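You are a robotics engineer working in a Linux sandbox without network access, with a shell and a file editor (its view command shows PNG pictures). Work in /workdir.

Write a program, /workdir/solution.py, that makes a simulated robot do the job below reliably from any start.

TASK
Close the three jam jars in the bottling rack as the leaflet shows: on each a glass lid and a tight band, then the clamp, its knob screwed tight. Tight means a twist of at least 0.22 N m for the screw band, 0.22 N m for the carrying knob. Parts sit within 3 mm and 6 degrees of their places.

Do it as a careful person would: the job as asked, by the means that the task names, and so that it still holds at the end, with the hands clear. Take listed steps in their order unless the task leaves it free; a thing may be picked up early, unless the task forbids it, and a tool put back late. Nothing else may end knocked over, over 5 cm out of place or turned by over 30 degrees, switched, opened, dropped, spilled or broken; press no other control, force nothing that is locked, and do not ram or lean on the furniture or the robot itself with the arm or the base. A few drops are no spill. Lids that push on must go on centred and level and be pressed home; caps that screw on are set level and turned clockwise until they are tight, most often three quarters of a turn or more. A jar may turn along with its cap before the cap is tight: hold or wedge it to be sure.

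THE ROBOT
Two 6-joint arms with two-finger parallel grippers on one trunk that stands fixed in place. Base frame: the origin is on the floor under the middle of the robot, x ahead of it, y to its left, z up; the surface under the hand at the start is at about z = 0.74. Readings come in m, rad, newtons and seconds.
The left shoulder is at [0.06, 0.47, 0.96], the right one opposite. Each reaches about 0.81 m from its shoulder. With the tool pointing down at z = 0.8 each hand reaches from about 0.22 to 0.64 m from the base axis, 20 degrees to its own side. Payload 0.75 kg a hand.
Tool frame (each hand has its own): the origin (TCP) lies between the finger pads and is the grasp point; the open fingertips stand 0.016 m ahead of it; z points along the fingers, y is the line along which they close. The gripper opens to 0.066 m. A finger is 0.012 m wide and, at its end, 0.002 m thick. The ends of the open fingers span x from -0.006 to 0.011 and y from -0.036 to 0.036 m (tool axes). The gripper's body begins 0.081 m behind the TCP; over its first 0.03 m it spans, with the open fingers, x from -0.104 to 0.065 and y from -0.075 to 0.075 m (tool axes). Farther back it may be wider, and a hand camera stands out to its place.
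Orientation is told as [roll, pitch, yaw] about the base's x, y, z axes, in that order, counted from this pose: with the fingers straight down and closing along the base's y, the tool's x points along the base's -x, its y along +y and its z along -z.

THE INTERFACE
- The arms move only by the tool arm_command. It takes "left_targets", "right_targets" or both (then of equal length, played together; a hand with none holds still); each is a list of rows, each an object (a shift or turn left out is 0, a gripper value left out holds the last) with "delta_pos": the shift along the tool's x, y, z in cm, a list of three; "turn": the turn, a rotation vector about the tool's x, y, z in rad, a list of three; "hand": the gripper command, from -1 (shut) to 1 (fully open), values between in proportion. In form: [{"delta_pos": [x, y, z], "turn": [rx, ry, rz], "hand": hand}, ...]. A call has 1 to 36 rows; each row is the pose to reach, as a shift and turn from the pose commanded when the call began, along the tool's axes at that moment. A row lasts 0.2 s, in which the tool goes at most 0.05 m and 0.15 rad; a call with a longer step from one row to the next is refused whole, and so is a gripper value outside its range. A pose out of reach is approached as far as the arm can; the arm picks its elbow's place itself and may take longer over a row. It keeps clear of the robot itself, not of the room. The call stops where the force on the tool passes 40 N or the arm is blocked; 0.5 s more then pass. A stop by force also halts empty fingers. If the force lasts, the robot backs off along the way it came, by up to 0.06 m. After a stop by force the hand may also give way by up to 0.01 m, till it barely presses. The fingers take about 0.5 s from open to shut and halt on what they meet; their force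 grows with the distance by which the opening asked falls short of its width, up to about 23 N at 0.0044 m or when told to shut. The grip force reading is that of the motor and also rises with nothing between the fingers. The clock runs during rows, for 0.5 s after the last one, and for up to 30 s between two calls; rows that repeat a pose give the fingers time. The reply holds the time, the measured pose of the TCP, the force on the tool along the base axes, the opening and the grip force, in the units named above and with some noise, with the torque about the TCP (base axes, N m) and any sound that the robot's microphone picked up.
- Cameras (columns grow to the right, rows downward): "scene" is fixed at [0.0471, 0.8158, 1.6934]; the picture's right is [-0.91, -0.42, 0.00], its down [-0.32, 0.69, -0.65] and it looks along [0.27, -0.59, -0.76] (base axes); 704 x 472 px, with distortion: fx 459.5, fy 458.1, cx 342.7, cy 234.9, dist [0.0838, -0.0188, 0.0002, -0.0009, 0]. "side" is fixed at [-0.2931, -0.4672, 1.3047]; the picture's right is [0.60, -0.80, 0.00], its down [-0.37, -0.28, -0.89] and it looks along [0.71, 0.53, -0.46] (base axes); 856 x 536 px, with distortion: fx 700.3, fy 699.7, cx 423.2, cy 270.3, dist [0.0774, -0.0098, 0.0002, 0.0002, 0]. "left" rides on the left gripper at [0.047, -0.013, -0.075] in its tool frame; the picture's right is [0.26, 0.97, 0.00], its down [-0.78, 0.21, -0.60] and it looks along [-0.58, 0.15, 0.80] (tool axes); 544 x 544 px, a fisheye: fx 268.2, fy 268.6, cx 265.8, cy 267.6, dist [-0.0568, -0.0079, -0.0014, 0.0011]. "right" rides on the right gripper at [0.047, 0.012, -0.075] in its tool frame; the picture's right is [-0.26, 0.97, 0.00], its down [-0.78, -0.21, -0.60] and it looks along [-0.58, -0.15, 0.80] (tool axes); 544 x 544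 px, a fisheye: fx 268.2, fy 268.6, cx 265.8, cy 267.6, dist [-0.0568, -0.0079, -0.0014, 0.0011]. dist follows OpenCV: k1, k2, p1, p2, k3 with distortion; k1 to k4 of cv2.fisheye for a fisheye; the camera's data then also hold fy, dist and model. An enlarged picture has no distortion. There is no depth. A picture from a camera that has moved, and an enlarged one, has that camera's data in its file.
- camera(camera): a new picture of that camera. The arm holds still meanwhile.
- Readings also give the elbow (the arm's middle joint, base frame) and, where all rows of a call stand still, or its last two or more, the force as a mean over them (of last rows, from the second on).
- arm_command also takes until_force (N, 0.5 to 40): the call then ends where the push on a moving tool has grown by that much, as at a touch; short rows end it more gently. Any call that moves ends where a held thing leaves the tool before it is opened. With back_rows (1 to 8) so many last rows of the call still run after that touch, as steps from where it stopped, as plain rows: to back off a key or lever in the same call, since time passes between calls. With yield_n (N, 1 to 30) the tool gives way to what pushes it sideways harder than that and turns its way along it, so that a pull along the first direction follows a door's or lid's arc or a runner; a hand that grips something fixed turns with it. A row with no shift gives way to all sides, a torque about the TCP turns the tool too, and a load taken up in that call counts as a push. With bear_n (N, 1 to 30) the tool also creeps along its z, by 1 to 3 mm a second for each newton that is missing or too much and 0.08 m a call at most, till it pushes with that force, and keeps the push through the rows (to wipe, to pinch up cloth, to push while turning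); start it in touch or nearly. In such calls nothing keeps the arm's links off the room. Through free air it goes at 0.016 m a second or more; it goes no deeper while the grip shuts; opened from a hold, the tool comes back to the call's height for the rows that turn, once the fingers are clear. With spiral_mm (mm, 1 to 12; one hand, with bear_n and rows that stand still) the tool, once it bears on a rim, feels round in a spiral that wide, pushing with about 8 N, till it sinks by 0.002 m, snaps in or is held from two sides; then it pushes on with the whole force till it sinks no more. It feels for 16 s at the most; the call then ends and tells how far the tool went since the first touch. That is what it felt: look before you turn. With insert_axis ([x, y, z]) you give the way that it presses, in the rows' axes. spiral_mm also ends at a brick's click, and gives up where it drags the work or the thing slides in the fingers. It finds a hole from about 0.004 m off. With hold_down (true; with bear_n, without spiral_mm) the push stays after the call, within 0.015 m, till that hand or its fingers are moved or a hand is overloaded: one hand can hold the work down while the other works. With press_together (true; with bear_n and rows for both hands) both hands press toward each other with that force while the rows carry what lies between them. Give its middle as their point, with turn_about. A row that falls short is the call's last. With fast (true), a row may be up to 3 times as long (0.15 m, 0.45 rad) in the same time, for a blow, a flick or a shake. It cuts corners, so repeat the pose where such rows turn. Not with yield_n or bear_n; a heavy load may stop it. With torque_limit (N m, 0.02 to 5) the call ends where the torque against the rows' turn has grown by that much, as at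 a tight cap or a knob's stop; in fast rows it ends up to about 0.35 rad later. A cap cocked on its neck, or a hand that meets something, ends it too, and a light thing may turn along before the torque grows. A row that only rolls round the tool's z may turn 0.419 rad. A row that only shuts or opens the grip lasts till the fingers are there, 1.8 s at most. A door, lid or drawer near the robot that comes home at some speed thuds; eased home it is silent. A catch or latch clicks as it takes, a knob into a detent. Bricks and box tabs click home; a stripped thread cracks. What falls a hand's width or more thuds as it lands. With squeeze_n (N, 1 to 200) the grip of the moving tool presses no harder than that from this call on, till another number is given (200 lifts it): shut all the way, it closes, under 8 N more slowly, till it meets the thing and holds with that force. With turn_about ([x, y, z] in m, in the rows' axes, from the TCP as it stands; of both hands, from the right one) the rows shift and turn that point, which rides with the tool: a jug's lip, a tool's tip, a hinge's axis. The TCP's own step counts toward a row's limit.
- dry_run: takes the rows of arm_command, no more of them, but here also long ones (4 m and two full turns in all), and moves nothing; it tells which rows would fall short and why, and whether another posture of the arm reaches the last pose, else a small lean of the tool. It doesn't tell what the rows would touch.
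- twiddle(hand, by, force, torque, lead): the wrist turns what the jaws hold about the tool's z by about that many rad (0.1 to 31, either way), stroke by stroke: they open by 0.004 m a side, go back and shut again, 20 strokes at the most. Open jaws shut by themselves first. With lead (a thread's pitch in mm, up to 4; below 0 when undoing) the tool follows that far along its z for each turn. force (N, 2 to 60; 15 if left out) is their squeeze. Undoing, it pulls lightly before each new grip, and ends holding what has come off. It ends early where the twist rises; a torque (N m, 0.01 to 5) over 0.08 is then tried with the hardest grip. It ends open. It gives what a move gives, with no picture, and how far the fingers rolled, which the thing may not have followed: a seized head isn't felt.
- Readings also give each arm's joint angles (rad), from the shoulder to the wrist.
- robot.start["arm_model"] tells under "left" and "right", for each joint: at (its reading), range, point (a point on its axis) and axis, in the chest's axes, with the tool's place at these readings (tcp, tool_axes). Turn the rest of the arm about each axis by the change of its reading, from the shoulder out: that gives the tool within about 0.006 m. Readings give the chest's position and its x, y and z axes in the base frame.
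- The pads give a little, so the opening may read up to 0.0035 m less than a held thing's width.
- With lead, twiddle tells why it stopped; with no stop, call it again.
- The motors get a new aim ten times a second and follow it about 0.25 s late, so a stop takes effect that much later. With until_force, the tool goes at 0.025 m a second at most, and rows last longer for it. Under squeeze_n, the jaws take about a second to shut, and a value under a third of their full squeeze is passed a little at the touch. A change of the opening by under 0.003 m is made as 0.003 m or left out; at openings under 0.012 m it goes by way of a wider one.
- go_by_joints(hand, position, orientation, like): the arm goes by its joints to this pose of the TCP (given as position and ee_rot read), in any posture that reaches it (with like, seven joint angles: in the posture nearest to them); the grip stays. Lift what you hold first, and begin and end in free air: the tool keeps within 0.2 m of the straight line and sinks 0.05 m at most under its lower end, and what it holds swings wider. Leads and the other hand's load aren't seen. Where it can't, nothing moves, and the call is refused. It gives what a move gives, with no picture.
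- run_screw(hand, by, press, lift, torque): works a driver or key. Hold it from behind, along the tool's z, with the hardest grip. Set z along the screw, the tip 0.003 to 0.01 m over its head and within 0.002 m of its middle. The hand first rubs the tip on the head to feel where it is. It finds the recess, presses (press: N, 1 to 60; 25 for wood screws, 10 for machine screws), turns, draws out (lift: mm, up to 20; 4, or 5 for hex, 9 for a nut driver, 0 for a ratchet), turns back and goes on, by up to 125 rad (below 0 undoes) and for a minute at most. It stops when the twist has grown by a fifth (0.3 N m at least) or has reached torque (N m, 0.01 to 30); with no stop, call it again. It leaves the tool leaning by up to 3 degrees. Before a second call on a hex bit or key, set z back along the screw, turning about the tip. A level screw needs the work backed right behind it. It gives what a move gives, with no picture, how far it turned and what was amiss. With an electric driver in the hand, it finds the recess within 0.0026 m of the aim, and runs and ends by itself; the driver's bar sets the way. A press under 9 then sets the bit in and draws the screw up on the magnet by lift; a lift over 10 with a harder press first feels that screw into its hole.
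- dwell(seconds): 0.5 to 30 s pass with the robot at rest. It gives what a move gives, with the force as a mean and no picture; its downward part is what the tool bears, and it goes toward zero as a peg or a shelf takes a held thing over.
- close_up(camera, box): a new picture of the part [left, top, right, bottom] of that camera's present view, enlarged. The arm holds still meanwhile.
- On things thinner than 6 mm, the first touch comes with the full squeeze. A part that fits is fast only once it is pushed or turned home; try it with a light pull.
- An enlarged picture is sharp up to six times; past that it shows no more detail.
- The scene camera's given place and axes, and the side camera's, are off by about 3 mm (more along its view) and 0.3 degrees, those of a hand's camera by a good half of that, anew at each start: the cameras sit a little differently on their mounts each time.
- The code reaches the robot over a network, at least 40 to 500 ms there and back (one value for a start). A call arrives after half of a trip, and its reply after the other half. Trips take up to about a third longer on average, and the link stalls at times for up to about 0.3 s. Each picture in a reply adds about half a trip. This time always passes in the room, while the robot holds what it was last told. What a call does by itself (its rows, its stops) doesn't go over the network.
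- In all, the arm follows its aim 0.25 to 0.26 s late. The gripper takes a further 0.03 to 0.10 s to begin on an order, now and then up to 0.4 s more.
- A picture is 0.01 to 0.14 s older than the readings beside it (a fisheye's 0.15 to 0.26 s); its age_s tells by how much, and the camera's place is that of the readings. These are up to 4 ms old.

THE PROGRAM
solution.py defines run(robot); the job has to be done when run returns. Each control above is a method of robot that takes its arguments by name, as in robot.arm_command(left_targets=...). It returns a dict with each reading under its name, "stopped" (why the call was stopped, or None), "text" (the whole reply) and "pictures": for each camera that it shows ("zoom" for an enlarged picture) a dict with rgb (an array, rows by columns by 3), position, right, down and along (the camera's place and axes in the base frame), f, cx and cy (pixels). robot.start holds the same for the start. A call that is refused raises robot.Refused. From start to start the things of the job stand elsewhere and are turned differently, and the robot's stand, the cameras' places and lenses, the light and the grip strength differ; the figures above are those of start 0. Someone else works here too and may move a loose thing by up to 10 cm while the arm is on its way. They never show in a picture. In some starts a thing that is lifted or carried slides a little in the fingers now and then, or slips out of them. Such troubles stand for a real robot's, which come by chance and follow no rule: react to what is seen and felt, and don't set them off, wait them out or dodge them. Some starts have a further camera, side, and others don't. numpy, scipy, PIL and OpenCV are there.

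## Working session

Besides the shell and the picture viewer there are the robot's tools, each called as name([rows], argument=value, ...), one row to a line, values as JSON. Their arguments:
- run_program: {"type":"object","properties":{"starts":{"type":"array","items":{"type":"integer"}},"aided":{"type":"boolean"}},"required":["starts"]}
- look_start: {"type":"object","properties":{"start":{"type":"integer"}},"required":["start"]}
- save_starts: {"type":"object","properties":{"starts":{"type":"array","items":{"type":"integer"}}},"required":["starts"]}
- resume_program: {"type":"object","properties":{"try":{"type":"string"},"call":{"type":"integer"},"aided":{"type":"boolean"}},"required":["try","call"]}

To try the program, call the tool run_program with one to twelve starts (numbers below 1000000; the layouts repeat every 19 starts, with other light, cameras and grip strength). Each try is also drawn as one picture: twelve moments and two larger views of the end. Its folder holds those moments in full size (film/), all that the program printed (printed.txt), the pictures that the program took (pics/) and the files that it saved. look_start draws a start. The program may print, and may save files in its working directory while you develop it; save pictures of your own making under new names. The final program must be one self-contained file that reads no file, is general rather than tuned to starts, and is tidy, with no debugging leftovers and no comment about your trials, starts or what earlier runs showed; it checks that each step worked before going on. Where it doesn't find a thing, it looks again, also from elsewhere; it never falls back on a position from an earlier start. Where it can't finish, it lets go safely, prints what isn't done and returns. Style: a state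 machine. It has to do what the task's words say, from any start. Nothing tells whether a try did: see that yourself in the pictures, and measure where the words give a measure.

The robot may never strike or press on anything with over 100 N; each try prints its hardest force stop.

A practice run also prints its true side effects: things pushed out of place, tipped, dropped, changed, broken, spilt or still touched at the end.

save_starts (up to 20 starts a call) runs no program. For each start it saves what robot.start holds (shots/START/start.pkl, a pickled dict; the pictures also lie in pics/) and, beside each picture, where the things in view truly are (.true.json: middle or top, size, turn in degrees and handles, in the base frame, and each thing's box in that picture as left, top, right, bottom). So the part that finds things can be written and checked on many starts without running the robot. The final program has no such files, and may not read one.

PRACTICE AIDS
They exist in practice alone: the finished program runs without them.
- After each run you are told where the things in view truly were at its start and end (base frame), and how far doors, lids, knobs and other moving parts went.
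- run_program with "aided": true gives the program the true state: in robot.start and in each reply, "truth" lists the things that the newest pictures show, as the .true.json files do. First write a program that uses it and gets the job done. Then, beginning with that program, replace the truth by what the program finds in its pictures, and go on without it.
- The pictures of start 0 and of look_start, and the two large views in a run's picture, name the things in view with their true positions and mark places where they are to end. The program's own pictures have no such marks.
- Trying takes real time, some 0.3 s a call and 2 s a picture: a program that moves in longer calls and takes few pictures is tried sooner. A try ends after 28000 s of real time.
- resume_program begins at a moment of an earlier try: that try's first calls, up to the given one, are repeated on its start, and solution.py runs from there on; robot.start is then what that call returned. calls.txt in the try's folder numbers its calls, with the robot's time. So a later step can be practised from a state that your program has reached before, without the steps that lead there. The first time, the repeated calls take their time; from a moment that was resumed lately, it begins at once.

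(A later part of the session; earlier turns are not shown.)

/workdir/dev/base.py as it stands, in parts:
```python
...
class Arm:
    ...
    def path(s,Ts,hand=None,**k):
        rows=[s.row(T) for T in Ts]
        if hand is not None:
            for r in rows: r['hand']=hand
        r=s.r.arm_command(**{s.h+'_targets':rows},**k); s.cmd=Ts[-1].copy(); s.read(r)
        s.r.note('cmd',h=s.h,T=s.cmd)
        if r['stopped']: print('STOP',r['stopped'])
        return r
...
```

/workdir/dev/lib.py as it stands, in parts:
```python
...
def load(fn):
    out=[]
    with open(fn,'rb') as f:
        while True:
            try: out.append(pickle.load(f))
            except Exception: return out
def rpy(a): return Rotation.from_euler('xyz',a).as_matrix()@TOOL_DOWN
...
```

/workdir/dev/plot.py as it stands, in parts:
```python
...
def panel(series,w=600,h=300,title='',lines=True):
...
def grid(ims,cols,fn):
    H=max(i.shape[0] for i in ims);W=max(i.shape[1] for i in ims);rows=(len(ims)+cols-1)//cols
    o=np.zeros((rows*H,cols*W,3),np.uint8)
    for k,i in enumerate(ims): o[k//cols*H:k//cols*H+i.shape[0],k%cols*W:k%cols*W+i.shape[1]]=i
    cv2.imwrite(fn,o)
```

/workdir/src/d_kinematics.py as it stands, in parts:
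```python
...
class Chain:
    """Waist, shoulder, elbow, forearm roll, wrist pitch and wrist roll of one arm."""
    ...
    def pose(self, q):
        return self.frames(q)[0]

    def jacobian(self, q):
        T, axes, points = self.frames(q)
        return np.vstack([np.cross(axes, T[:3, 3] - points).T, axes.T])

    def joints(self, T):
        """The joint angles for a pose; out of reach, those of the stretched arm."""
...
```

View /workdir/tmp/a.png

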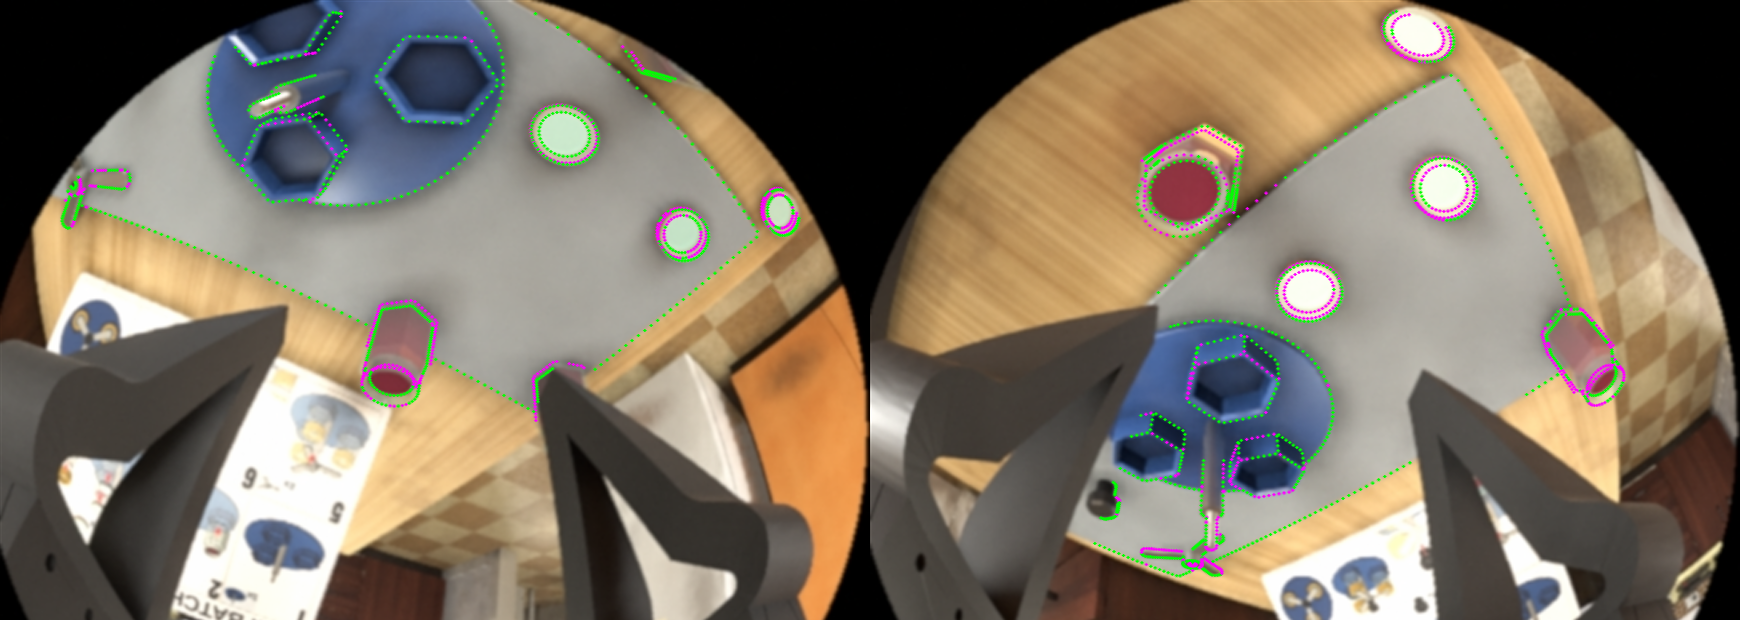

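```bash
cd /workdir
cat > t.py <<'EOF'
import sys,json; sys.path.insert(0,'dev')
from lib import *
from scipy.optimize import least_squares
for run,h in (('006_start17','left'),('004_start8','left'),('004_start8','right')):
    L=load(f'runs/{run}/log.pkl');K=Chain(L[0][2],h);E=[];W=[];J=[];Q=[];C=[]
    for i,(c,k,r) in enumerate(L):
        if c=='end': break
        if c=='cmd' and k['h']==h:
            r=L[i-1][2];q=K.joints(pose(rpy(r[h+'_ee_rot']),r[h+'_position']));E.append(q-K.joints(k['T']));W.append(np.r_[r[h+'_contact_force'],r[h+'_moment']]);J.append(K.jacobian(q));Q.append(q)
    E,W,J,Q=map(np.array,(E,W,J,Q))
    tau=np.einsum('nij,ni->nj',J,W)
    A=np.c_[E,np.ones(len(E))];B=np.linalg.lstsq(A,tau,rcond=None)[0]
    print(run,h);print(B.T.round(1),(tau-A@B).std(0))
    if run[2]=='6':
        B=np.linalg.lstsq(A,W,rcond=None)[0];print(B.T.round(1),(W-A@B).std(0),W.std(0))
        n=np.arange(len(E));grid([panel([(n,E[:,j]*1e3),(n,tau[:,j]*[5,5,2,20,2,50][j])],800,220) for j in range(6)],2,'tmp/a.png')
EOF
python3 t.py
```

```text
006_start17 left
[[  74.    -1.3   11.4   -1.2    5.   -27.3   -0.1]
 [ -42.8   35.8  272.3  -17.5  296.5  -10.3   -2.8]
 [-101.3 -105.5  436.8  -36.7  549.8   -2.9   -1.3]
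 [  27.7    0.3   -7.8   21.3   -7.6    0.8    0.1]
 [ -69.4 -103.9  264.6  -18.8  352.     5.2    0. ]
 [   2.2   -0.7   -1.2    9.5    1.6    5.5    0. ]] [0.335 1.206 2.202 0.108 1.299 0.042]
[[  339.    443.2  -873.6    95.6 -1225.3   -41.8    -2.1]
 [ -144.2  -405.8   819.8   -56.9  1122.5     0.9     1.7]
 [   65.4   -40.2  -465.7    43.4  -543.5     8.3     4.3]
 [    1.6     2.4     3.1    17.3     3.5    10.2    -0.1]
 [   -0.8     3.4     6.4    -7.2     3.     -1.4    -0.1]
 [   -1.3     0.8     0.8    -2.7    -1.5    -2.4    -0. ]] [5.159 5.006 2.754 0.212 0.201 0.036] [10.13   9.41   4.531  0.224  0.211  0.038]
004_start8 left
[[  23.3  -11.8  -11.1   18.3   39.8   79.3    0.2]
 [-190.4    2.1  156.4  -69.8   67.3  -18.7    0.9]
 [-310.3 -179.6  302.6 -113.9  228.3  -46.8    1.6]
 [   3.     5.    11.     8.2    6.5    8.7   -0.1]
 [-242.9 -169.8  136.1  -84.5  134.2  -25.4    1.3]
 [  -8.9    0.1   -1.5    4.4   -2.5    9.4    0. ]] [0.803 1.139 1.85  0.222 1.427 0.02 ]
004_start8 right
[[ 117.6    7.4   40.9   19.3  -14.9   33.     0.2]
 [-133.6   -8.4  105.5  -28.2  119.9   60.3    1. ]
 [-200.6 -181.8  236.4   57.6  299.8  190.5    1.3]
 [  -0.3   -5.9  -18.4   11.8   -4.6   -2.9   -0.1]
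 [ -65.3 -158.8  120.4   41.8  222.1   85.     1.3]
 [  -4.    -1.2   -1.5    7.4    0.3    5.    -0. ]] [0.812 1.515 2.671 0.186 1.831 0.017]
```

```bash
cd /workdir; cat > t.py <<'EOF'
import sys,json; sys.path.insert(0,'dev')
from lib import *
ims=[]
for run,h in (('006_start17','left'),('004_start8','left'),('004_start8','right')):
    L=load(f'runs/{run}/log.pkl');K=Chain(L[0][2],h);E=[];W=[];J=[];Q=[];C=[]
    for i,(c,k,r) in enumerate(L):
        if c=='end': break
        if c=='cmd' and k['h']==h:
            r=L[i-1][2];q=K.joints(pose(rpy(r[h+'_ee_rot']),r[h+'_position']));E.append(q-K.joints(k['T']));W.append(np.r_[r[h+'_contact_force'],r[h+'_moment']]);J.append(K.jacobian(q));Q.append(q)
    E,W,J,Q=map(np.array,(E,W,J,Q))
    t=np.c_[np.einsum('nij,ni->nj',J[:,:3,:3],W[:,:3]),np.einsum('nij,ni->nj',J[:,3:,3:],W[:,3:])]
    for j in range(6):
        p=np.polyfit(t[:,j],E[:,j],1);print(run,h,j,'k %.1f e0 %.1f res %.1f mrad'%(1/p[0],p[1]*1e3,np.std(E[:,j]-np.polyval(p,t[:,j]))*1e3))
        ims.append(panel([(E[:,j]*1e3,t[:,j])],280,220,lines=False))
grid(ims,6,'tmp/a.png')
EOF
python3 t.py
```

```text
006_start17 left 0 k 407.6 e0 -0.5 res 2.2 mrad
006_start17 left 1 k 545.6 e0 24.1 res 14.7 mrad
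006_start17 left 2 k 1016.5 e0 8.3 res 4.8 mrad
006_start17 left 3 k 77.3 e0 0.0 res 2.7 mrad
006_start17 left 4 k 369.8 e0 0.2 res 4.4 mrad
006_start17 left 5 k 121.1 e0 -1.4 res 3.5 mrad
004_start8 left 0 k 1709.4 e0 1.7 res 2.6 mrad
004_start8 left 1 k -357.9 e0 8.1 res 14.8 mrad
004_start8 left 2 k 986.7 e0 1.7 res 6.6 mrad
004_start8 left 3 k 53.5 e0 -5.2 res 4.7 mrad
004_start8 left 4 k 73.7 e0 1.2 res 5.2 mrad
004_start8 left 5 k 20.3 e0 2.4 res 4.3 mrad
004_start8 right 0 k 755.9 e0 -2.5 res 2.8 mrad
004_start8 right 1 k -322.2 e0 8.1 res 15.5 mrad
004_start8 right 2 k 1062.8 e0 -0.9 res 5.7 mrad
004_start8 right 3 k 43.6 e0 6.6 res 4.2 mrad
004_start8 right 4 k 183.0 e0 1.9 res 3.9 mrad
004_start8 right 5 k 25.8 e0 -3.2 res 6.3 mrad
```

View /workdir/tmp/a.png

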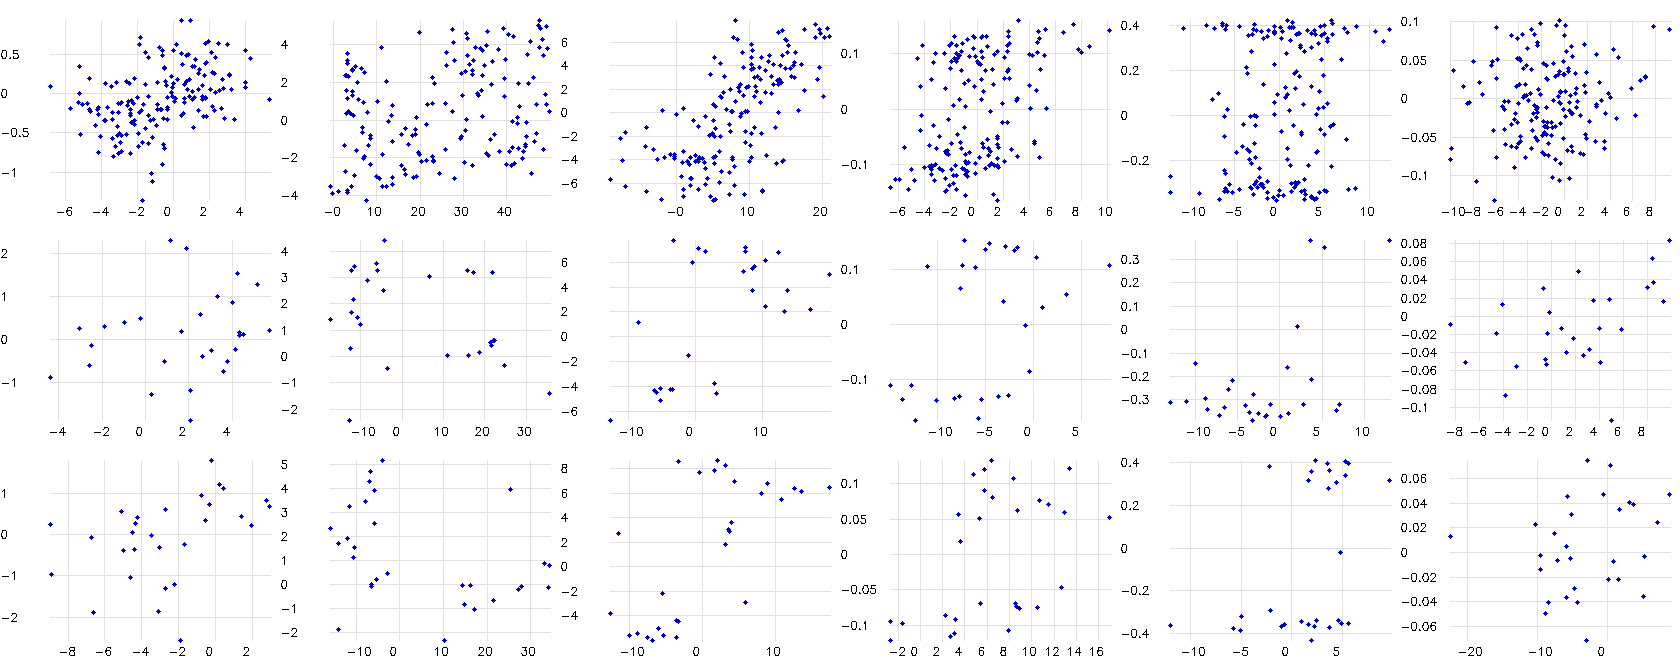

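```bash
cd /workdir && ls -la . src dev runs && cat src/a_geometry.py src/b_shapes.py
```

```text
.:
total 52
drwxr-xr-x  9 agent agent 4096 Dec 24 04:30 .
drwxr-xr-x 22 root  root  4096 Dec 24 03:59 ..
drwxr-xr-x  3 agent agent 4096 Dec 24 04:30 dev
-rw-r--r--  1 agent agent  521 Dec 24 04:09 mont.py
drwxr-xr-x  2 agent agent 4096 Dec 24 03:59 pics
drwxr-xr-x  6 agent agent 4096 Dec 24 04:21 runs
drwxr-xr-x 29 agent agent 4096 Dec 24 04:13 shots
-rw-r--r--  1 agent agent 1237 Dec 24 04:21 solution.py
drwxr-xr-x  2 agent agent 4096 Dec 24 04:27 src
drwxr-xr-x  3 agent agent 4096 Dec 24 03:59 start0
-rw-r--r--  1 agent agent  917 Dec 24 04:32 t.py
drwxr-xr-x  2 agent agent 4096 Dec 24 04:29 tmp

dev:
total 28
drwxr-xr-x 3 agent agent 4096 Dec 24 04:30 .
drwxr-xr-x 9 agent agent 4096 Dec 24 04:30 ..
drwxr-xr-x 2 agent agent 4096 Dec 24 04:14 __pycache__
-rw-r--r-- 1 agent agent 3477 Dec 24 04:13 base.py
-rw-r--r-- 1 agent agent 2440 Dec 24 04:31 bundle.py
-rw-r--r-- 1 agent agent 1544 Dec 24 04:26 lib.py
-rw-r--r-- 1 agent agent 1474 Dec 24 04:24 plot.py

runs:
total 24
drwxr-xr-x 6 agent agent 4096 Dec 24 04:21 .
drwxr-xr-x 9 agent agent 4096 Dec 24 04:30 ..
drwxr-xr-x 4 agent agent 4096 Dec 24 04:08 002_start0
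drwxr-xr-x 4 agent agent 4096 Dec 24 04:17 004_start8
drwxr-xr-x 4 agent agent 4096 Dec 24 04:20 005_start17
drwxr-xr-x 4 agent agent 4096 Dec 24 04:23 006_start17

src:
total 36
drwxr-xr-x 2 agent agent  4096 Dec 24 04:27 .
drwxr-xr-x 9 agent agent  4096 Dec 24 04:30 ..
-rw-r--r-- 1 agent agent  3336 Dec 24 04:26 a_geometry.py
-rw-r--r-- 1 agent agent  8048 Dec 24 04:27 b_shapes.py
-rw-r--r-- 1 agent agent 10122 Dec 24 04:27 c_vision.py
-rw-r--r-- 1 agent agent  2645 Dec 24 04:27 d_kinematics.py
import itertools

import cv2
import numpy as np
from scipy.spatial import ConvexHull
from scipy.spatial.transform import Rotation

MM = 0.001
DEG = np.pi / 180
UP = np.array([0.0, 0.0, 1.0])
TOOL_DOWN = np.diag([-1.0, 1.0, -1.0])
TABLE_Z = 0.74


# ---------------------------------------------------------------- geometry

def rot(vector):
    return cv2.Rodrigues(np.asarray(vector, float))[0]


def rot_y(angle):
    return rot([0, angle, 0])


def rot_z(angle):
    return rot([0, 0, angle])


def rotvec(R):
    return Rotation.from_matrix(R).as_rotvec()


def unit(v):
    return v / np.maximum(np.linalg.norm(v, axis=-1, keepdims=True), 1e-12)


def wrap(angle, period=2 * np.pi):
    return (angle + period / 2) % period - period / 2


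def heading(v):
    return np.arctan2(v[1], v[0])


def swing(a, b):
    """The shortest rotation that takes direction a to direction b."""
    axis = np.cross(a, b)
    return rot(unit(axis) * np.arctan2(np.linalg.norm(axis), np.dot(a, b)))


def pose(R=None, p=(0, 0, 0)):
    T = np.eye(4)
    T[:3, 3] = p
    if R is not None:
        T[:3, :3] = R
    return T


def inv(T):
    return pose(T[:3, :3].T, -T[:3, :3].T @ T[:3, 3])


def apply(T, points):
    return np.asarray(points) @ T[:3, :3].T + T[:3, 3]


def shifted(T, shift):
    return pose(T[:3, :3], T[:3, 3] + shift)


def turned(T, R, centre):
    return pose(R, centre - R @ centre) @ T


def tilt(T):
    return np.arccos(np.clip(T[2, 2], -1, 1))


def gap(A, B):
    """The shift and turn, in the outer axes, that lead from pose A to pose B."""
    return np.r_[B[:3, 3] - A[:3, 3], rotvec(B[:3, :3] @ A[:3, :3].T)]


def nudged(T, twist):
    return pose(rot(twist[3:]) @ T[:3, :3], T[:3, 3] + twist[:3])


def line(A, B, step, turn_step):
    """Evenly spaced poses from A (left out) to B."""
    twist = gap(A, B)
    n = int(np.ceil(max(np.linalg.norm(twist[:3]) / step, np.linalg.norm(twist[3:]) / turn_step, 1)))
    return [nudged(A, twist * (i + 1) / n) for i in range(n)]


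def polygon(radius, z, corners, centre=(0, 0)):
    a = np.arange(corners) * 2 * np.pi / corners
    return np.c_[centre[0] + radius * np.cos(a), centre[1] + radius * np.sin(a), np.full(corners, z)]


class Solid:
    """A convex piece of matter, given by its corners in millimetres."""

    def __init__(self, *corners):
        self.corners = np.vstack(corners) * MM
        planes = np.unique(ConvexHull(self.corners).equations.round(6), axis=0)
        self.normals, self.offsets = planes[:, :3], planes[:, 3]

    def distance(self, points):
        return (points @ self.normals.T + self.offsets).max(axis=-1)

    def hides(self, points, eye, margin):
        """Which points cannot be seen from the eye, the solid being grown by the margin."""
        at_eye = self.normals @ eye + self.offsets - margin
        slope = (points - eye) @ self.normals.T
        t = -at_eye / np.where(np.abs(slope) < 1e-9, 1e-9, slope)
        enter = np.where(slope <= -1e-9, t, 0).max(axis=1)
        leave = np.where(slope > -1e-9, t, 1).min(axis=1)
        return np.maximum(enter, 0) < np.minimum(leave, 1)


def prism(radius, z0, z1, corners=16, centre=(0, 0)):
    return Solid(polygon(radius, z0, corners, centre), polygon(radius, z1, corners, centre))


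def box(xs, ys, zs):
    return np.array(list(itertools.product(xs, ys, zs)), float)


# ---------------------------------------------------------------- what the things look like
# Sizes are in millimetres, each thing's origin is the middle of its foot. An edge is a row of:
# point (3), tangent (3), a direction to its coloured side (3), and the colour expected there.

ANY, BLUE, RED, GOLD, DARK = range(5)
SOCKET_CIRCLE = 62
SOCKETS = polygon(SOCKET_CIRCLE, 0, 3)[:, :2]
BOARD_HALF = np.array([310, 150])
BOARD_THICKNESS = 12


def edge_rows(points, tangents, inward, colour):
    rows = np.empty((len(points), 10))
    rows[:, :3], rows[:, 3:6], rows[:, 6:9], rows[:, 9] = points * MM, unit(tangents), unit(inward), colour
    return rows


def segment(a, b, middle, colour, spacing):
    a, b = np.asarray(a, float), np.asarray(b, float)
    n = max(1, int(round(np.linalg.norm(b - a) / spacing)))
    points = a + (b - a) * ((np.arange(n) + 0.5) / n)[:, None]
    return edge_rows(points, b - a, middle - points, colour)


def outline(corners, middle, colour, spacing):
    return np.vstack([segment(a, b, middle, colour, spacing) for a, b in zip(corners, np.roll(corners, -1, 0))])


def curve(points, colour):
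    tangents = np.roll(points, -1, 0) - np.roll(points, 1, 0)
    return edge_rows(points, tangents, points.mean(axis=0) - points, colour)


def stack_edges(rings, eye, colour, spacing, creases=(), ridges=False):
    """The silhouette of a convex stack of polygons, and the visible part of the rings named in creases."""
    rings = np.array(rings)
    after = np.roll(rings, -1, 1)
    middle = rings.mean(axis=(0, 1))
    normals = np.cross(after[:-1] - rings[:-1], rings[1:] - rings[:-1])
    walls = ((eye - rings[:-1]) * normals).sum(axis=2) > 0
    n = rings.shape[1]
    facing = np.vstack([np.full(n, eye[2] < rings[0, 0, 2]), walls, np.full(n, eye[2] > rings[-1, 0, 2])])
    before = np.roll(walls, 1, 1)
    creased = np.isin(np.arange(len(rings)), creases)[:, None]
    groups = [(rings, after, facing[:-1] ^ facing[1:], colour), (rings, after, facing[:-1] & facing[1:] & creased, ANY),
              (rings[:-1], rings[1:], walls ^ before, colour), (rings[:-1], rings[1:], walls & before & ridges, ANY)]
    rows = []
    for starts, ends, chosen, kind in groups:
        a, b = starts[chosen], ends[chosen]
        counts = np.maximum(1, np.round(np.linalg.norm(b - a, axis=1) / spacing)).astype(int)
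        which = np.repeat(np.arange(len(a)), counts)
        share = (np.arange(len(which)) - (np.cumsum(counts) - counts)[which] + 0.5) / counts[which]
        points = a[which] + (b - a)[which] * share[:, None]
        rows.append(edge_rows(points, (b - a)[which], middle - points, kind))
    return np.vstack(rows)


def lathe(profile, corners=48, centre=(0, 0)):
    return [polygon(radius, z, corners, centre) for radius, z in profile]


class Shape:
    """name; solids: the matter; opaque: what hides its own edges; height; period: its turn of symmetry."""
    opaque = ()
    period = None

    def visible_edges(self, eye):
        rows = np.vstack(self.edges(eye / MM))
        for solid in self.opaque:
            rows = rows[~solid.hides(rows[:, :3], eye, -0.4 * MM)]
        return rows


class Board(Shape):
    name, height = 'board', BOARD_THICKNESS * MM
    solids = [Solid(box([-310, 310], [-150, 150], [0, BOARD_THICKNESS]))]

    def edges(self, eye):
        corners = np.array([[1, 1], [-1, 1], [-1, -1], [1, -1]])
        rings = [np.c_[corners * (BOARD_HALF - inset), np.full(4, z)] for inset, z in ((0.5, 0.5), (0.5, 11.5))]
        return [stack_edges(rings, eye, BLUE, 8)]


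class Rack(Shape):
    name, height, period = 'rack', 124 * MM, 120 * DEG
    solids = opaque = ([prism(99, 0, 9, 32), prism(8, 10, 95), prism(4, 95, 124, 8)]
                       + [prism(34.4, 10, 32, 6, centre) for centre in SOCKETS])

    def edges(self, eye):
        rows = [stack_edges(lathe([(99, 0.3), (100, 2), (100, 8), (98, 10)], 120), eye, BLUE, 6),
                stack_edges(lathe([(8, 45), (8, 95)], 16), eye, ANY, 4),
                stack_edges(lathe([(3.9, 99), (3.9, 123), (3, 124)], 12), eye, ANY, 3)]
        rows[1:] = [part[part[:, 2] > low * MM] for part, low in zip(rows[1:], (45.5, 99.5))]
        return rows + [stack_edges(lathe([(34.4, 10), (34.4, 32)], 6, centre), eye, ANY, 5, creases=[1], ridges=True)
                       for centre in SOCKETS]


class Jar(Shape):
    name, height, period = 'jar', 74 * MM, 60 * DEG
    solids = [Solid(*lathe([(28.9, 0), (28.9, 54), (24, 60)], 6)), prism(21.5, 58, 74)]
    jam = [lathe([(26, 4), (26, 53), (19.7, 59.5)], 6), lathe([(17, 59.5), (17, 66.5)], 36)]
    opaque = [Solid(*rings) for rings in jam]

    def edges(self, eye):
        body = stack_edges(self.jam[0], eye, RED, 3)
        glass = stack_edges(lathe([(28.9, 0), (28.9, 54)], 6), eye, ANY, 4)
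        neck = stack_edges(lathe([(21.5, 60), (21.5, 73.7)], 40), eye, ANY, 3, creases=[1])
        rows = [body[body[:, 2] < 59 * MM], glass[glass[:, 2] < 53.9 * MM], neck[neck[:, 2] > 60.1 * MM]]
        return rows + [curve(self.jam[1][1], RED)]


class Lid(Shape):
    name, height = 'lid', 14 * MM
    solids = [prism(16.5, 0, 6), prism(21.5, 6, 14)]

    def edges(self, eye):
        gasket = stack_edges(lathe([(21.5, 6), (21.5, 8.7)]), eye, RED, 3, creases=[1])
        glass = stack_edges(lathe([(21.4, 8.7), (21.4, 13), (20.4, 14)]), eye, ANY, 3)
        hole = curve(polygon(16.5, 8.7, 36), RED)
        hole[:, 6:9] *= -1
        return [gasket, glass[glass[:, 2] > 8.8 * MM], hole]


class Band(Shape):
    name, height = 'band', 20 * MM
    solids = [prism(26, 0, 20)]

    def edges(self, eye):
        wall = stack_edges(lathe([(26, 0), (26, 17), (25.2, 20)], 60), eye, GOLD, 2.5)
        return [wall, curve(polygon(16, 20, 40), ANY)]


class Clamp(Shape):
    name, height, period = 'clamp', 16 * MM, 120 * DEG
    blade = np.array([[10, -7.5], [66, -9.5], [70.5, -7], [72.5, 0], [70.5, 7], [66, 9.5], [10, 7.5]])
    blades = [[np.c_[corners, np.full(7, z)] @ rot_z(k * 120 * DEG).T for z in (0, 4)]
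              for k, corners in enumerate([blade] * 3)]
    solids = opaque = [prism(13, 0, 16)] + [Solid(*rings) for rings in blades]

    def edges(self, eye):
        arms = np.vstack([stack_edges(rings, eye, ANY, 3.5) for rings in self.blades])
        hub = stack_edges(lathe([(13, 4), (13, 16)], 36), eye, ANY, 2, creases=[1])
        return [arms[np.hypot(arms[:, 0], arms[:, 1]) > 15 * MM], hub[hub[:, 2] > 4.1 * MM],
                curve(polygon(4.6, 16, 16), ANY)]


class Knob(Shape):
    name, height, period = 'knob', 34 * MM, 45 * DEG
    solids = [prism(11, 0, 19), prism(18, 19, 34)]
    opaque = [prism(11, 0, 19), prism(17, 19, 31)]
    lobes = 17.3 + 0.7 * np.cos(8 * np.arange(48) * 2 * np.pi / 48)

    def edges(self, eye):
        head = stack_edges(lathe([(self.lobes, 19), (self.lobes, 31), (self.lobes - 2.6, 34)]), eye, DARK, 2.5)
        head = head[~self.opaque[0].hides(2 * head[:, :3] - eye * MM, eye * MM, MM)]
        shank = stack_edges(lathe([(11, 0), (11, 19)], 28), eye, DARK, 2.5)
        return [head, shank[shank[:, 2] < 18.9 * MM]]


BOARD, RACK, JAR, LID, BAND, CLAMP, KNOB = Board(), Rack(), Jar(), Lid(), Band(), Clamp(), Knob()

FINGER = Solid(box([-6, 8], [0, 2.5], [16]), box([-27, 22], [4, 26], [-32]), box([-32, 31], [5, 31], [-48]),
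               box([-32, 31], [6, 32], [-58]), box([-22, 22], [8, 32], [-80]))
HAND_BODY = [Solid(box([-28, 24], [-78, 78], [-110, -73])), Solid(box([-104, 0], [-25, 25], [-150, -81]))]


def hand_solids(opening):
    """The gripper's pieces as (pose in the tool frame, solid)."""
    fingers = [(pose(np.diag([1.0, side, 1.0]), [0, side * opening / 2, 0]), FINGER) for side in (1, -1)]
    return fingers + [(np.eye(4), solid) for solid in HAND_BODY]


class Thing:
    """A shape at a pose."""

    def __init__(self, shape, T):
        self.shape, self.T = shape, T

    @property
    def middle(self):
        return apply(self.T, [0, 0, self.shape.height / 2])

    def pieces(self):
        return [(self.T, solid) for solid in self.shape.solids]
```

```bash
cd /workdir && cat src/c_vision.py src/d_kinematics.py
```

```text
# ---------------------------------------------------------------- pictures, and fitting shapes to them

SHADE=[1,1,1,1,1]
def colour_cues(rgb):
    """How blue, red, golden and dark colours are, whatever the light; indexed by the edge colours."""
    r, g, b = np.moveaxis(np.log(rgb + 12.0), -1, 0)
    return np.stack([0 * r, b - r, 1.5 * r - 2.4 * g + 0.9 * b, (r + g) / 2 - b, -(r + g + b) / 3], axis=-1)


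class View:
    """A picture with its lens, its camera's pose T, and the solids that ride in front of that camera."""

    def __init__(self, picture):
        self.rgb = cv2.GaussianBlur(picture['rgb'].astype(np.float32), (0, 0), 0.6)
        u, _, vt = np.linalg.svd(np.array([picture['right'], picture['down'], picture['along']]).T)
        self.T = pose(u @ vt, picture['position'])
        self.focal = np.array([picture['f'], picture.get('fy', picture['f'])])
        self.centre = np.array([picture['cx'], picture['cy']])
        self.dist = picture.get('dist', np.zeros(5))
        self.fisheye = picture.get('model') == 'fisheye'
        self.riders = []

    def project(self, points):
        X = (np.asarray(points) - self.T[:3, 3]) @ self.T[:3, :3]
        k = self.dist
        if self.fisheye:
            r = np.maximum(np.hypot(X[..., 0], X[..., 1]), 1e-9)
            angle = np.minimum(np.arctan2(r, X[..., 2]), 1.6)
            a2 = angle * angle
            flat = X[..., :2] * (angle * (1 + a2 * (k[0] + a2 * (k[1] + a2 * (k[2] + a2 * k[3])))) / r)[..., None]
        else:
            flat = np.clip(X[..., :2] / np.maximum(X[..., 2:], 1e-3), -1.4, 1.4)
            x, y = flat[..., 0], flat[..., 1]
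            r2 = x * x + y * y
            skew = np.stack([2 * k[2] * x * y + k[3] * (r2 + 2 * x * x), 2 * k[3] * x * y + k[2] * (r2 + 2 * y * y)], -1)
            flat = flat * (1 + r2 * (k[0] + r2 * (k[1] + r2 * k[4])))[..., None] + skew
        return flat * self.focal + self.centre

    def shows(self, pixels, border=5):
        height, width = self.rgb.shape[:2]
        inside = ((pixels > border) & (pixels < [width - 1 - border, height - 1 - border])).all(axis=-1)
        if self.fisheye:
            inside &= np.linalg.norm(pixels - self.centre, axis=-1) < 1.02 * self.focal[0] - border
        return inside

    def sees(self, points, things=(), margin=1.0 * MM):
        """Which points lie in the picture and behind neither the hand nor one of the things."""
        seen = self.shows(self.project(points))
        pieces = [(self.T @ T, solid) for T, solid in self.riders] + [p for thing in things for p in thing.pieces()]
        for T, solid in pieces:
            back = inv(T)
            seen[seen] = ~solid.hides(apply(back, points[seen]), apply(back, self.T[:3, 3]), margin)
        return seen

    def sample(self, pixels, image=None):
        pixels = pixels.astype(np.float32)
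        image = self.rgb if image is None else image
        return cv2.remap(image, pixels[..., 0], pixels[..., 1], cv2.INTER_LINEAR, borderMode=cv2.BORDER_REPLICATE)


class Trace:
    """The edges that some things should show in a view, and the steps in colour found across each."""
    STEP = 0.5

    def __init__(self, view, things, others, reach):
        self.view = view
        rows = []
        for thing in things:
            edges = thing.shape.visible_edges(apply(inv(thing.T), view.T[:3, 3]))
            edges[:, :9] = (edges[:, :9].reshape(-1, 3) @ thing.T[:3, :3].T).reshape(-1, 9)
            edges[:, :3] += thing.T[:3, 3]
            cover = [other for other in (*things, *others) if other is not thing and other.shape is not BOARD]
            rows.append(edges[view.sees(edges[:, :3], cover)])
        rows = np.vstack(rows)
        self.points = rows[:, :3]
        self.pixels = view.project(self.points)
        along = unit(view.project(self.points + rows[:, 3:6] * 1e-4) - self.pixels)
        normal = along[:, ::-1] * [1, -1]
        inward = view.project(self.points + rows[:, 6:9] * 1e-4) - self.pixels
        self.normal = normal * np.where((normal * inward).sum(axis=1) < 0, -1, 1)[:, None]
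        self.offsets = np.arange(-np.ceil(reach), np.ceil(reach) + 0.1, self.STEP)
        self.strength = self.places = np.zeros((len(rows), len(self.offsets)))
        if len(rows):
            self.measure(along, rows[:, 9].astype(int))

    def measure(self, along, colours):
        steps = np.arange(-5, len(self.offsets) + 5) * self.STEP + self.offsets[0]
        spots = self.pixels[:, None] + self.normal[:, None] * steps[:, None]
        lanes = [self.view.sample(spots + along[:, None] * side) for side in (-1, 0, 1)]
        profile = sum(lanes) / 3
        level = profile.mean(axis=2, keepdims=True)
        toned = (profile + 12) * ((level + 12) / (level.mean(axis=1, keepdims=True) + 12)) ** (np.array(SHADE)[colours, None, None] - 1)
        slope = np.linalg.norm(toned[:, 5:-3] - toned[:, 3:-5], axis=2)
        sideways = np.linalg.norm(lanes[2] - lanes[0], axis=2)[:, 5:-5] / 2
        before, here, after = slope[:, :-2], slope[:, 1:-1], slope[:, 2:]
        peak = (here > before) & (here >= after)
        bend = np.maximum(2 * here - before - after, 1e-6)
        self.places = self.offsets + self.STEP * np.where(peak, (after - before) / (2 * bend), 0)
        floor = 2.0 + 0.035 * profile[:, 5:-5].mean(axis=2)
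        cue = np.take_along_axis(colour_cues(profile), colours[:, None, None], axis=2)[..., 0]
        fitting = np.where(colours[:, None] == ANY, 0.7, np.clip((cue[:, 8:-2] - cue[:, 2:-8]) / 0.08, 0.1, 1))
        self.strength = peak * fitting * here ** 2 / (here ** 2 + floor ** 2 + (2 * sideways) ** 2)
        self.strength *= np.sqrt(here / (cv2.dilate(here, np.ones((1, 13))) + 1e-6))

    def lever(self, centre, basis):
        """Pixels that each edge moves along its normal per unit of each twist (about centre) in the basis."""
        moves = basis[:, None, :3] + np.cross(basis[:, None, 3:], self.points - centre)
        return (((self.view.project(self.points + moves * 0.01) - self.pixels) * self.normal).sum(axis=2) * 100).T

    def match(self, expected, width):
        """Where each edge is found near its expected offset, and how surely."""
        odds = self.strength ** 2 * np.exp(-0.5 * ((self.places - expected[:, None]) / width) ** 2)
        total = odds.sum(axis=1)
        return (odds * self.places).sum(axis=1) / np.maximum(total, 1e-9), total / (total + 0.15)

    def support(self, width=0.9):
        return (self.strength * np.exp(-0.5 * (self.places / width) ** 2)).max(axis=1)


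def freedom(shift, turn, R=np.eye(3)):
    """Twists, one standard deviation each, along and about the axes R; those of size 0 are left out."""
    sizes = np.r_[np.broadcast_to(shift, 3), np.broadcast_to(turn, 3)]
    return (np.kron(np.eye(2), R.T) * sizes[:, None])[sizes > 0]


def motion(twist, centre):
    return shifted(turned(np.eye(4), rot(twist[3:]), centre), twist[:3])


class Fit:
    """Moves things as one, within the freedom given, till their edges lie on those in the views.

    move: the motion found; quality: the share of the edges that is met; count: the edges in sight;
    information: how well each twist of the basis is known.
    """
    EDGE_NOISE = 1.5

    def __init__(self, views, things, basis, centre, others=(), widths=(3.0, 1.8, 1.0), start=None):
        self.x = np.zeros(len(basis)) if start is None else start
        self.information = np.eye(len(basis))
        for width in (*widths, None):
            twist = self.x @ basis
            self.move = motion(twist, centre)
            moved = [Thing(thing.shape, self.move @ thing.T) for thing in things]
            self.traces = [Trace(view, moved, others, 2.5 * (width or 1) + 1) for view in views]
            if width:
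                self.settle([trace.lever(centre + twist[:3], basis) for trace in self.traces], width)
        support = np.concatenate([trace.support() for trace in self.traces])
        self.count = len(support)
        self.quality = support.sum() / (self.count + 5)
        self.merit = self.quality - 0.004 * self.x @ self.x

    def settle(self, levers, width):
        step = np.zeros(len(self.x))
        for narrow in (1, 1, 0.8, 0.7):
            self.information, pull = np.eye(len(step)), -self.x
            for trace, lever in zip(self.traces, levers):
                found, weight = trace.match(lever @ step, width * narrow)
                weighted = lever.T * weight / (self.EDGE_NOISE * max(width, 1)) ** 2
                self.information, pull = self.information + weighted @ lever, pull + weighted @ found
            step = np.linalg.solve(self.information, pull)
        self.x = self.x + step


def search(views, things, basis, centre, others=(), tries=4):
    """The best of several fits, begun at the most promising of many poses spread over the freedom."""
    spreads = [np.linalg.norm(Trace(view, things, others, 1).lever(centre, basis), axis=1) for view in views]
    spread = np.percentile(np.concatenate(spreads + [[1.0]]), 80)
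    blur = max(1.0, spread / 4)
    samples = np.random.default_rng(0).normal(size=(2500, len(basis)))
    samples[0] = 0
    score, count = np.zeros(len(samples)), 5
    for view in views:
        trace = Trace(view, things, others, min(3 * spread + 2, 70))
        if len(trace.points):
            bell = np.exp(-0.5 * ((trace.offsets[:, None] - trace.offsets) / blur) ** 2)
            table = np.cbrt(trace.strength ** 3 @ bell ** 3)
            index = np.rint((trace.lever(centre, basis) @ samples.T - trace.offsets[0]) / trace.STEP).astype(int)
            score += np.take_along_axis(np.minimum(table, 1), np.clip(index, 0, len(bell) - 1), axis=1).sum(axis=0)
            count += len(table)
    score = score / count - 0.004 * (samples ** 2).sum(axis=1)
    widths = tuple(w for w in (9.0, 5.0, 3.0) if w < 2.2 * blur) + (1.8, 1.0)
    fits = []
    for _ in range(tries):
        best = samples[np.argmax(score)]
        score[np.linalg.norm(samples - best, axis=1) < 1] = -np.inf
        fits.append(Fit(views, things, basis, centre, others, widths, best))
    return max(fits, key=lambda fit: fit.merit)


# ---------------------------------------------------------------- the arm's kinematics

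class Chain:
    """Waist, shoulder, elbow, forearm roll, wrist pitch and wrist roll of one arm."""

    def __init__(self, start, side):
        model = start['arm_model'][side]
        points = np.array(model['point'])
        self.shoulder = points[1] @ np.array(start['chest axes']) + start['chest position']
        upper = points[3] - points[1]
        self.upper, self.fore = np.linalg.norm(upper), np.linalg.norm(points[5] - points[3])
        self.hand = np.linalg.norm(model['tcp'] - points[5])
        self.crook = np.arctan2(upper @ np.cross(model['axis'][1], UP), upper[2]) - model['at'][1]
        self.limits = np.delete(model['range'], 2, axis=0)

    def frames(self, q):
        """The tool's pose, and each joint's axis and a point on it."""
        waist = rot_z(q[0])
        elbow = self.shoulder + waist @ rot_y(q[1] + self.crook)[:, 2] * self.upper
        forearm = waist @ rot_y(q[1] + q[2]) @ rot_z(q[3])
        wrist = elbow + forearm[:, 2] * self.fore
        R = forearm @ rot_y(q[4]) @ rot_z(q[5])
        axes = np.array([UP, waist[:, 1], waist[:, 1], forearm[:, 2], forearm[:, 1], R[:, 2]])
        points = np.array([self.shoulder, self.shoulder, elbow, wrist, wrist, wrist])
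        return pose(R, wrist + R[:, 2] * self.hand), axes, points

    def pose(self, q):
        return self.frames(q)[0]

    def jacobian(self, q):
        T, axes, points = self.frames(q)
        return np.vstack([np.cross(axes, T[:3, 3] - points).T, axes.T])

    def joints(self, T):
        """The joint angles for a pose; out of reach, those of the stretched arm."""
        wrist = T[:3, 3] - T[:3, 2] * self.hand - self.shoulder
        cosine = (wrist @ wrist - self.upper ** 2 - self.fore ** 2) / (2 * self.upper * self.fore)
        bend = np.arccos(np.clip(cosine, -1, 1))
        rise = (np.arctan2(np.hypot(*wrist[:2]), wrist[2])
                - np.arctan2(self.fore * np.sin(bend), self.upper + self.fore * np.cos(bend)))
        W = (rot_z(heading(wrist)) @ rot_y(rise + bend)).T @ T[:3, :3]
        return np.array([heading(wrist), rise - self.crook, bend + self.crook, np.arctan2(W[1, 2], W[0, 2]),
                         np.arccos(np.clip(W[2, 2], -1, 1)), np.arctan2(W[2, 1], -W[2, 0])])

    def slack(self, T):
        """How far, in rad, a pose is from the joints' limits, the stretched arm and the straight wrist."""
        q = self.joints(T)
        return min((q - self.limits[:, 0]).min() - 0.12, (self.limits[:, 1] - q).min() - 0.12,
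                   q[2] - self.crook - 0.25, q[4] - 0.2, 2.2 - abs(q[3]))
```

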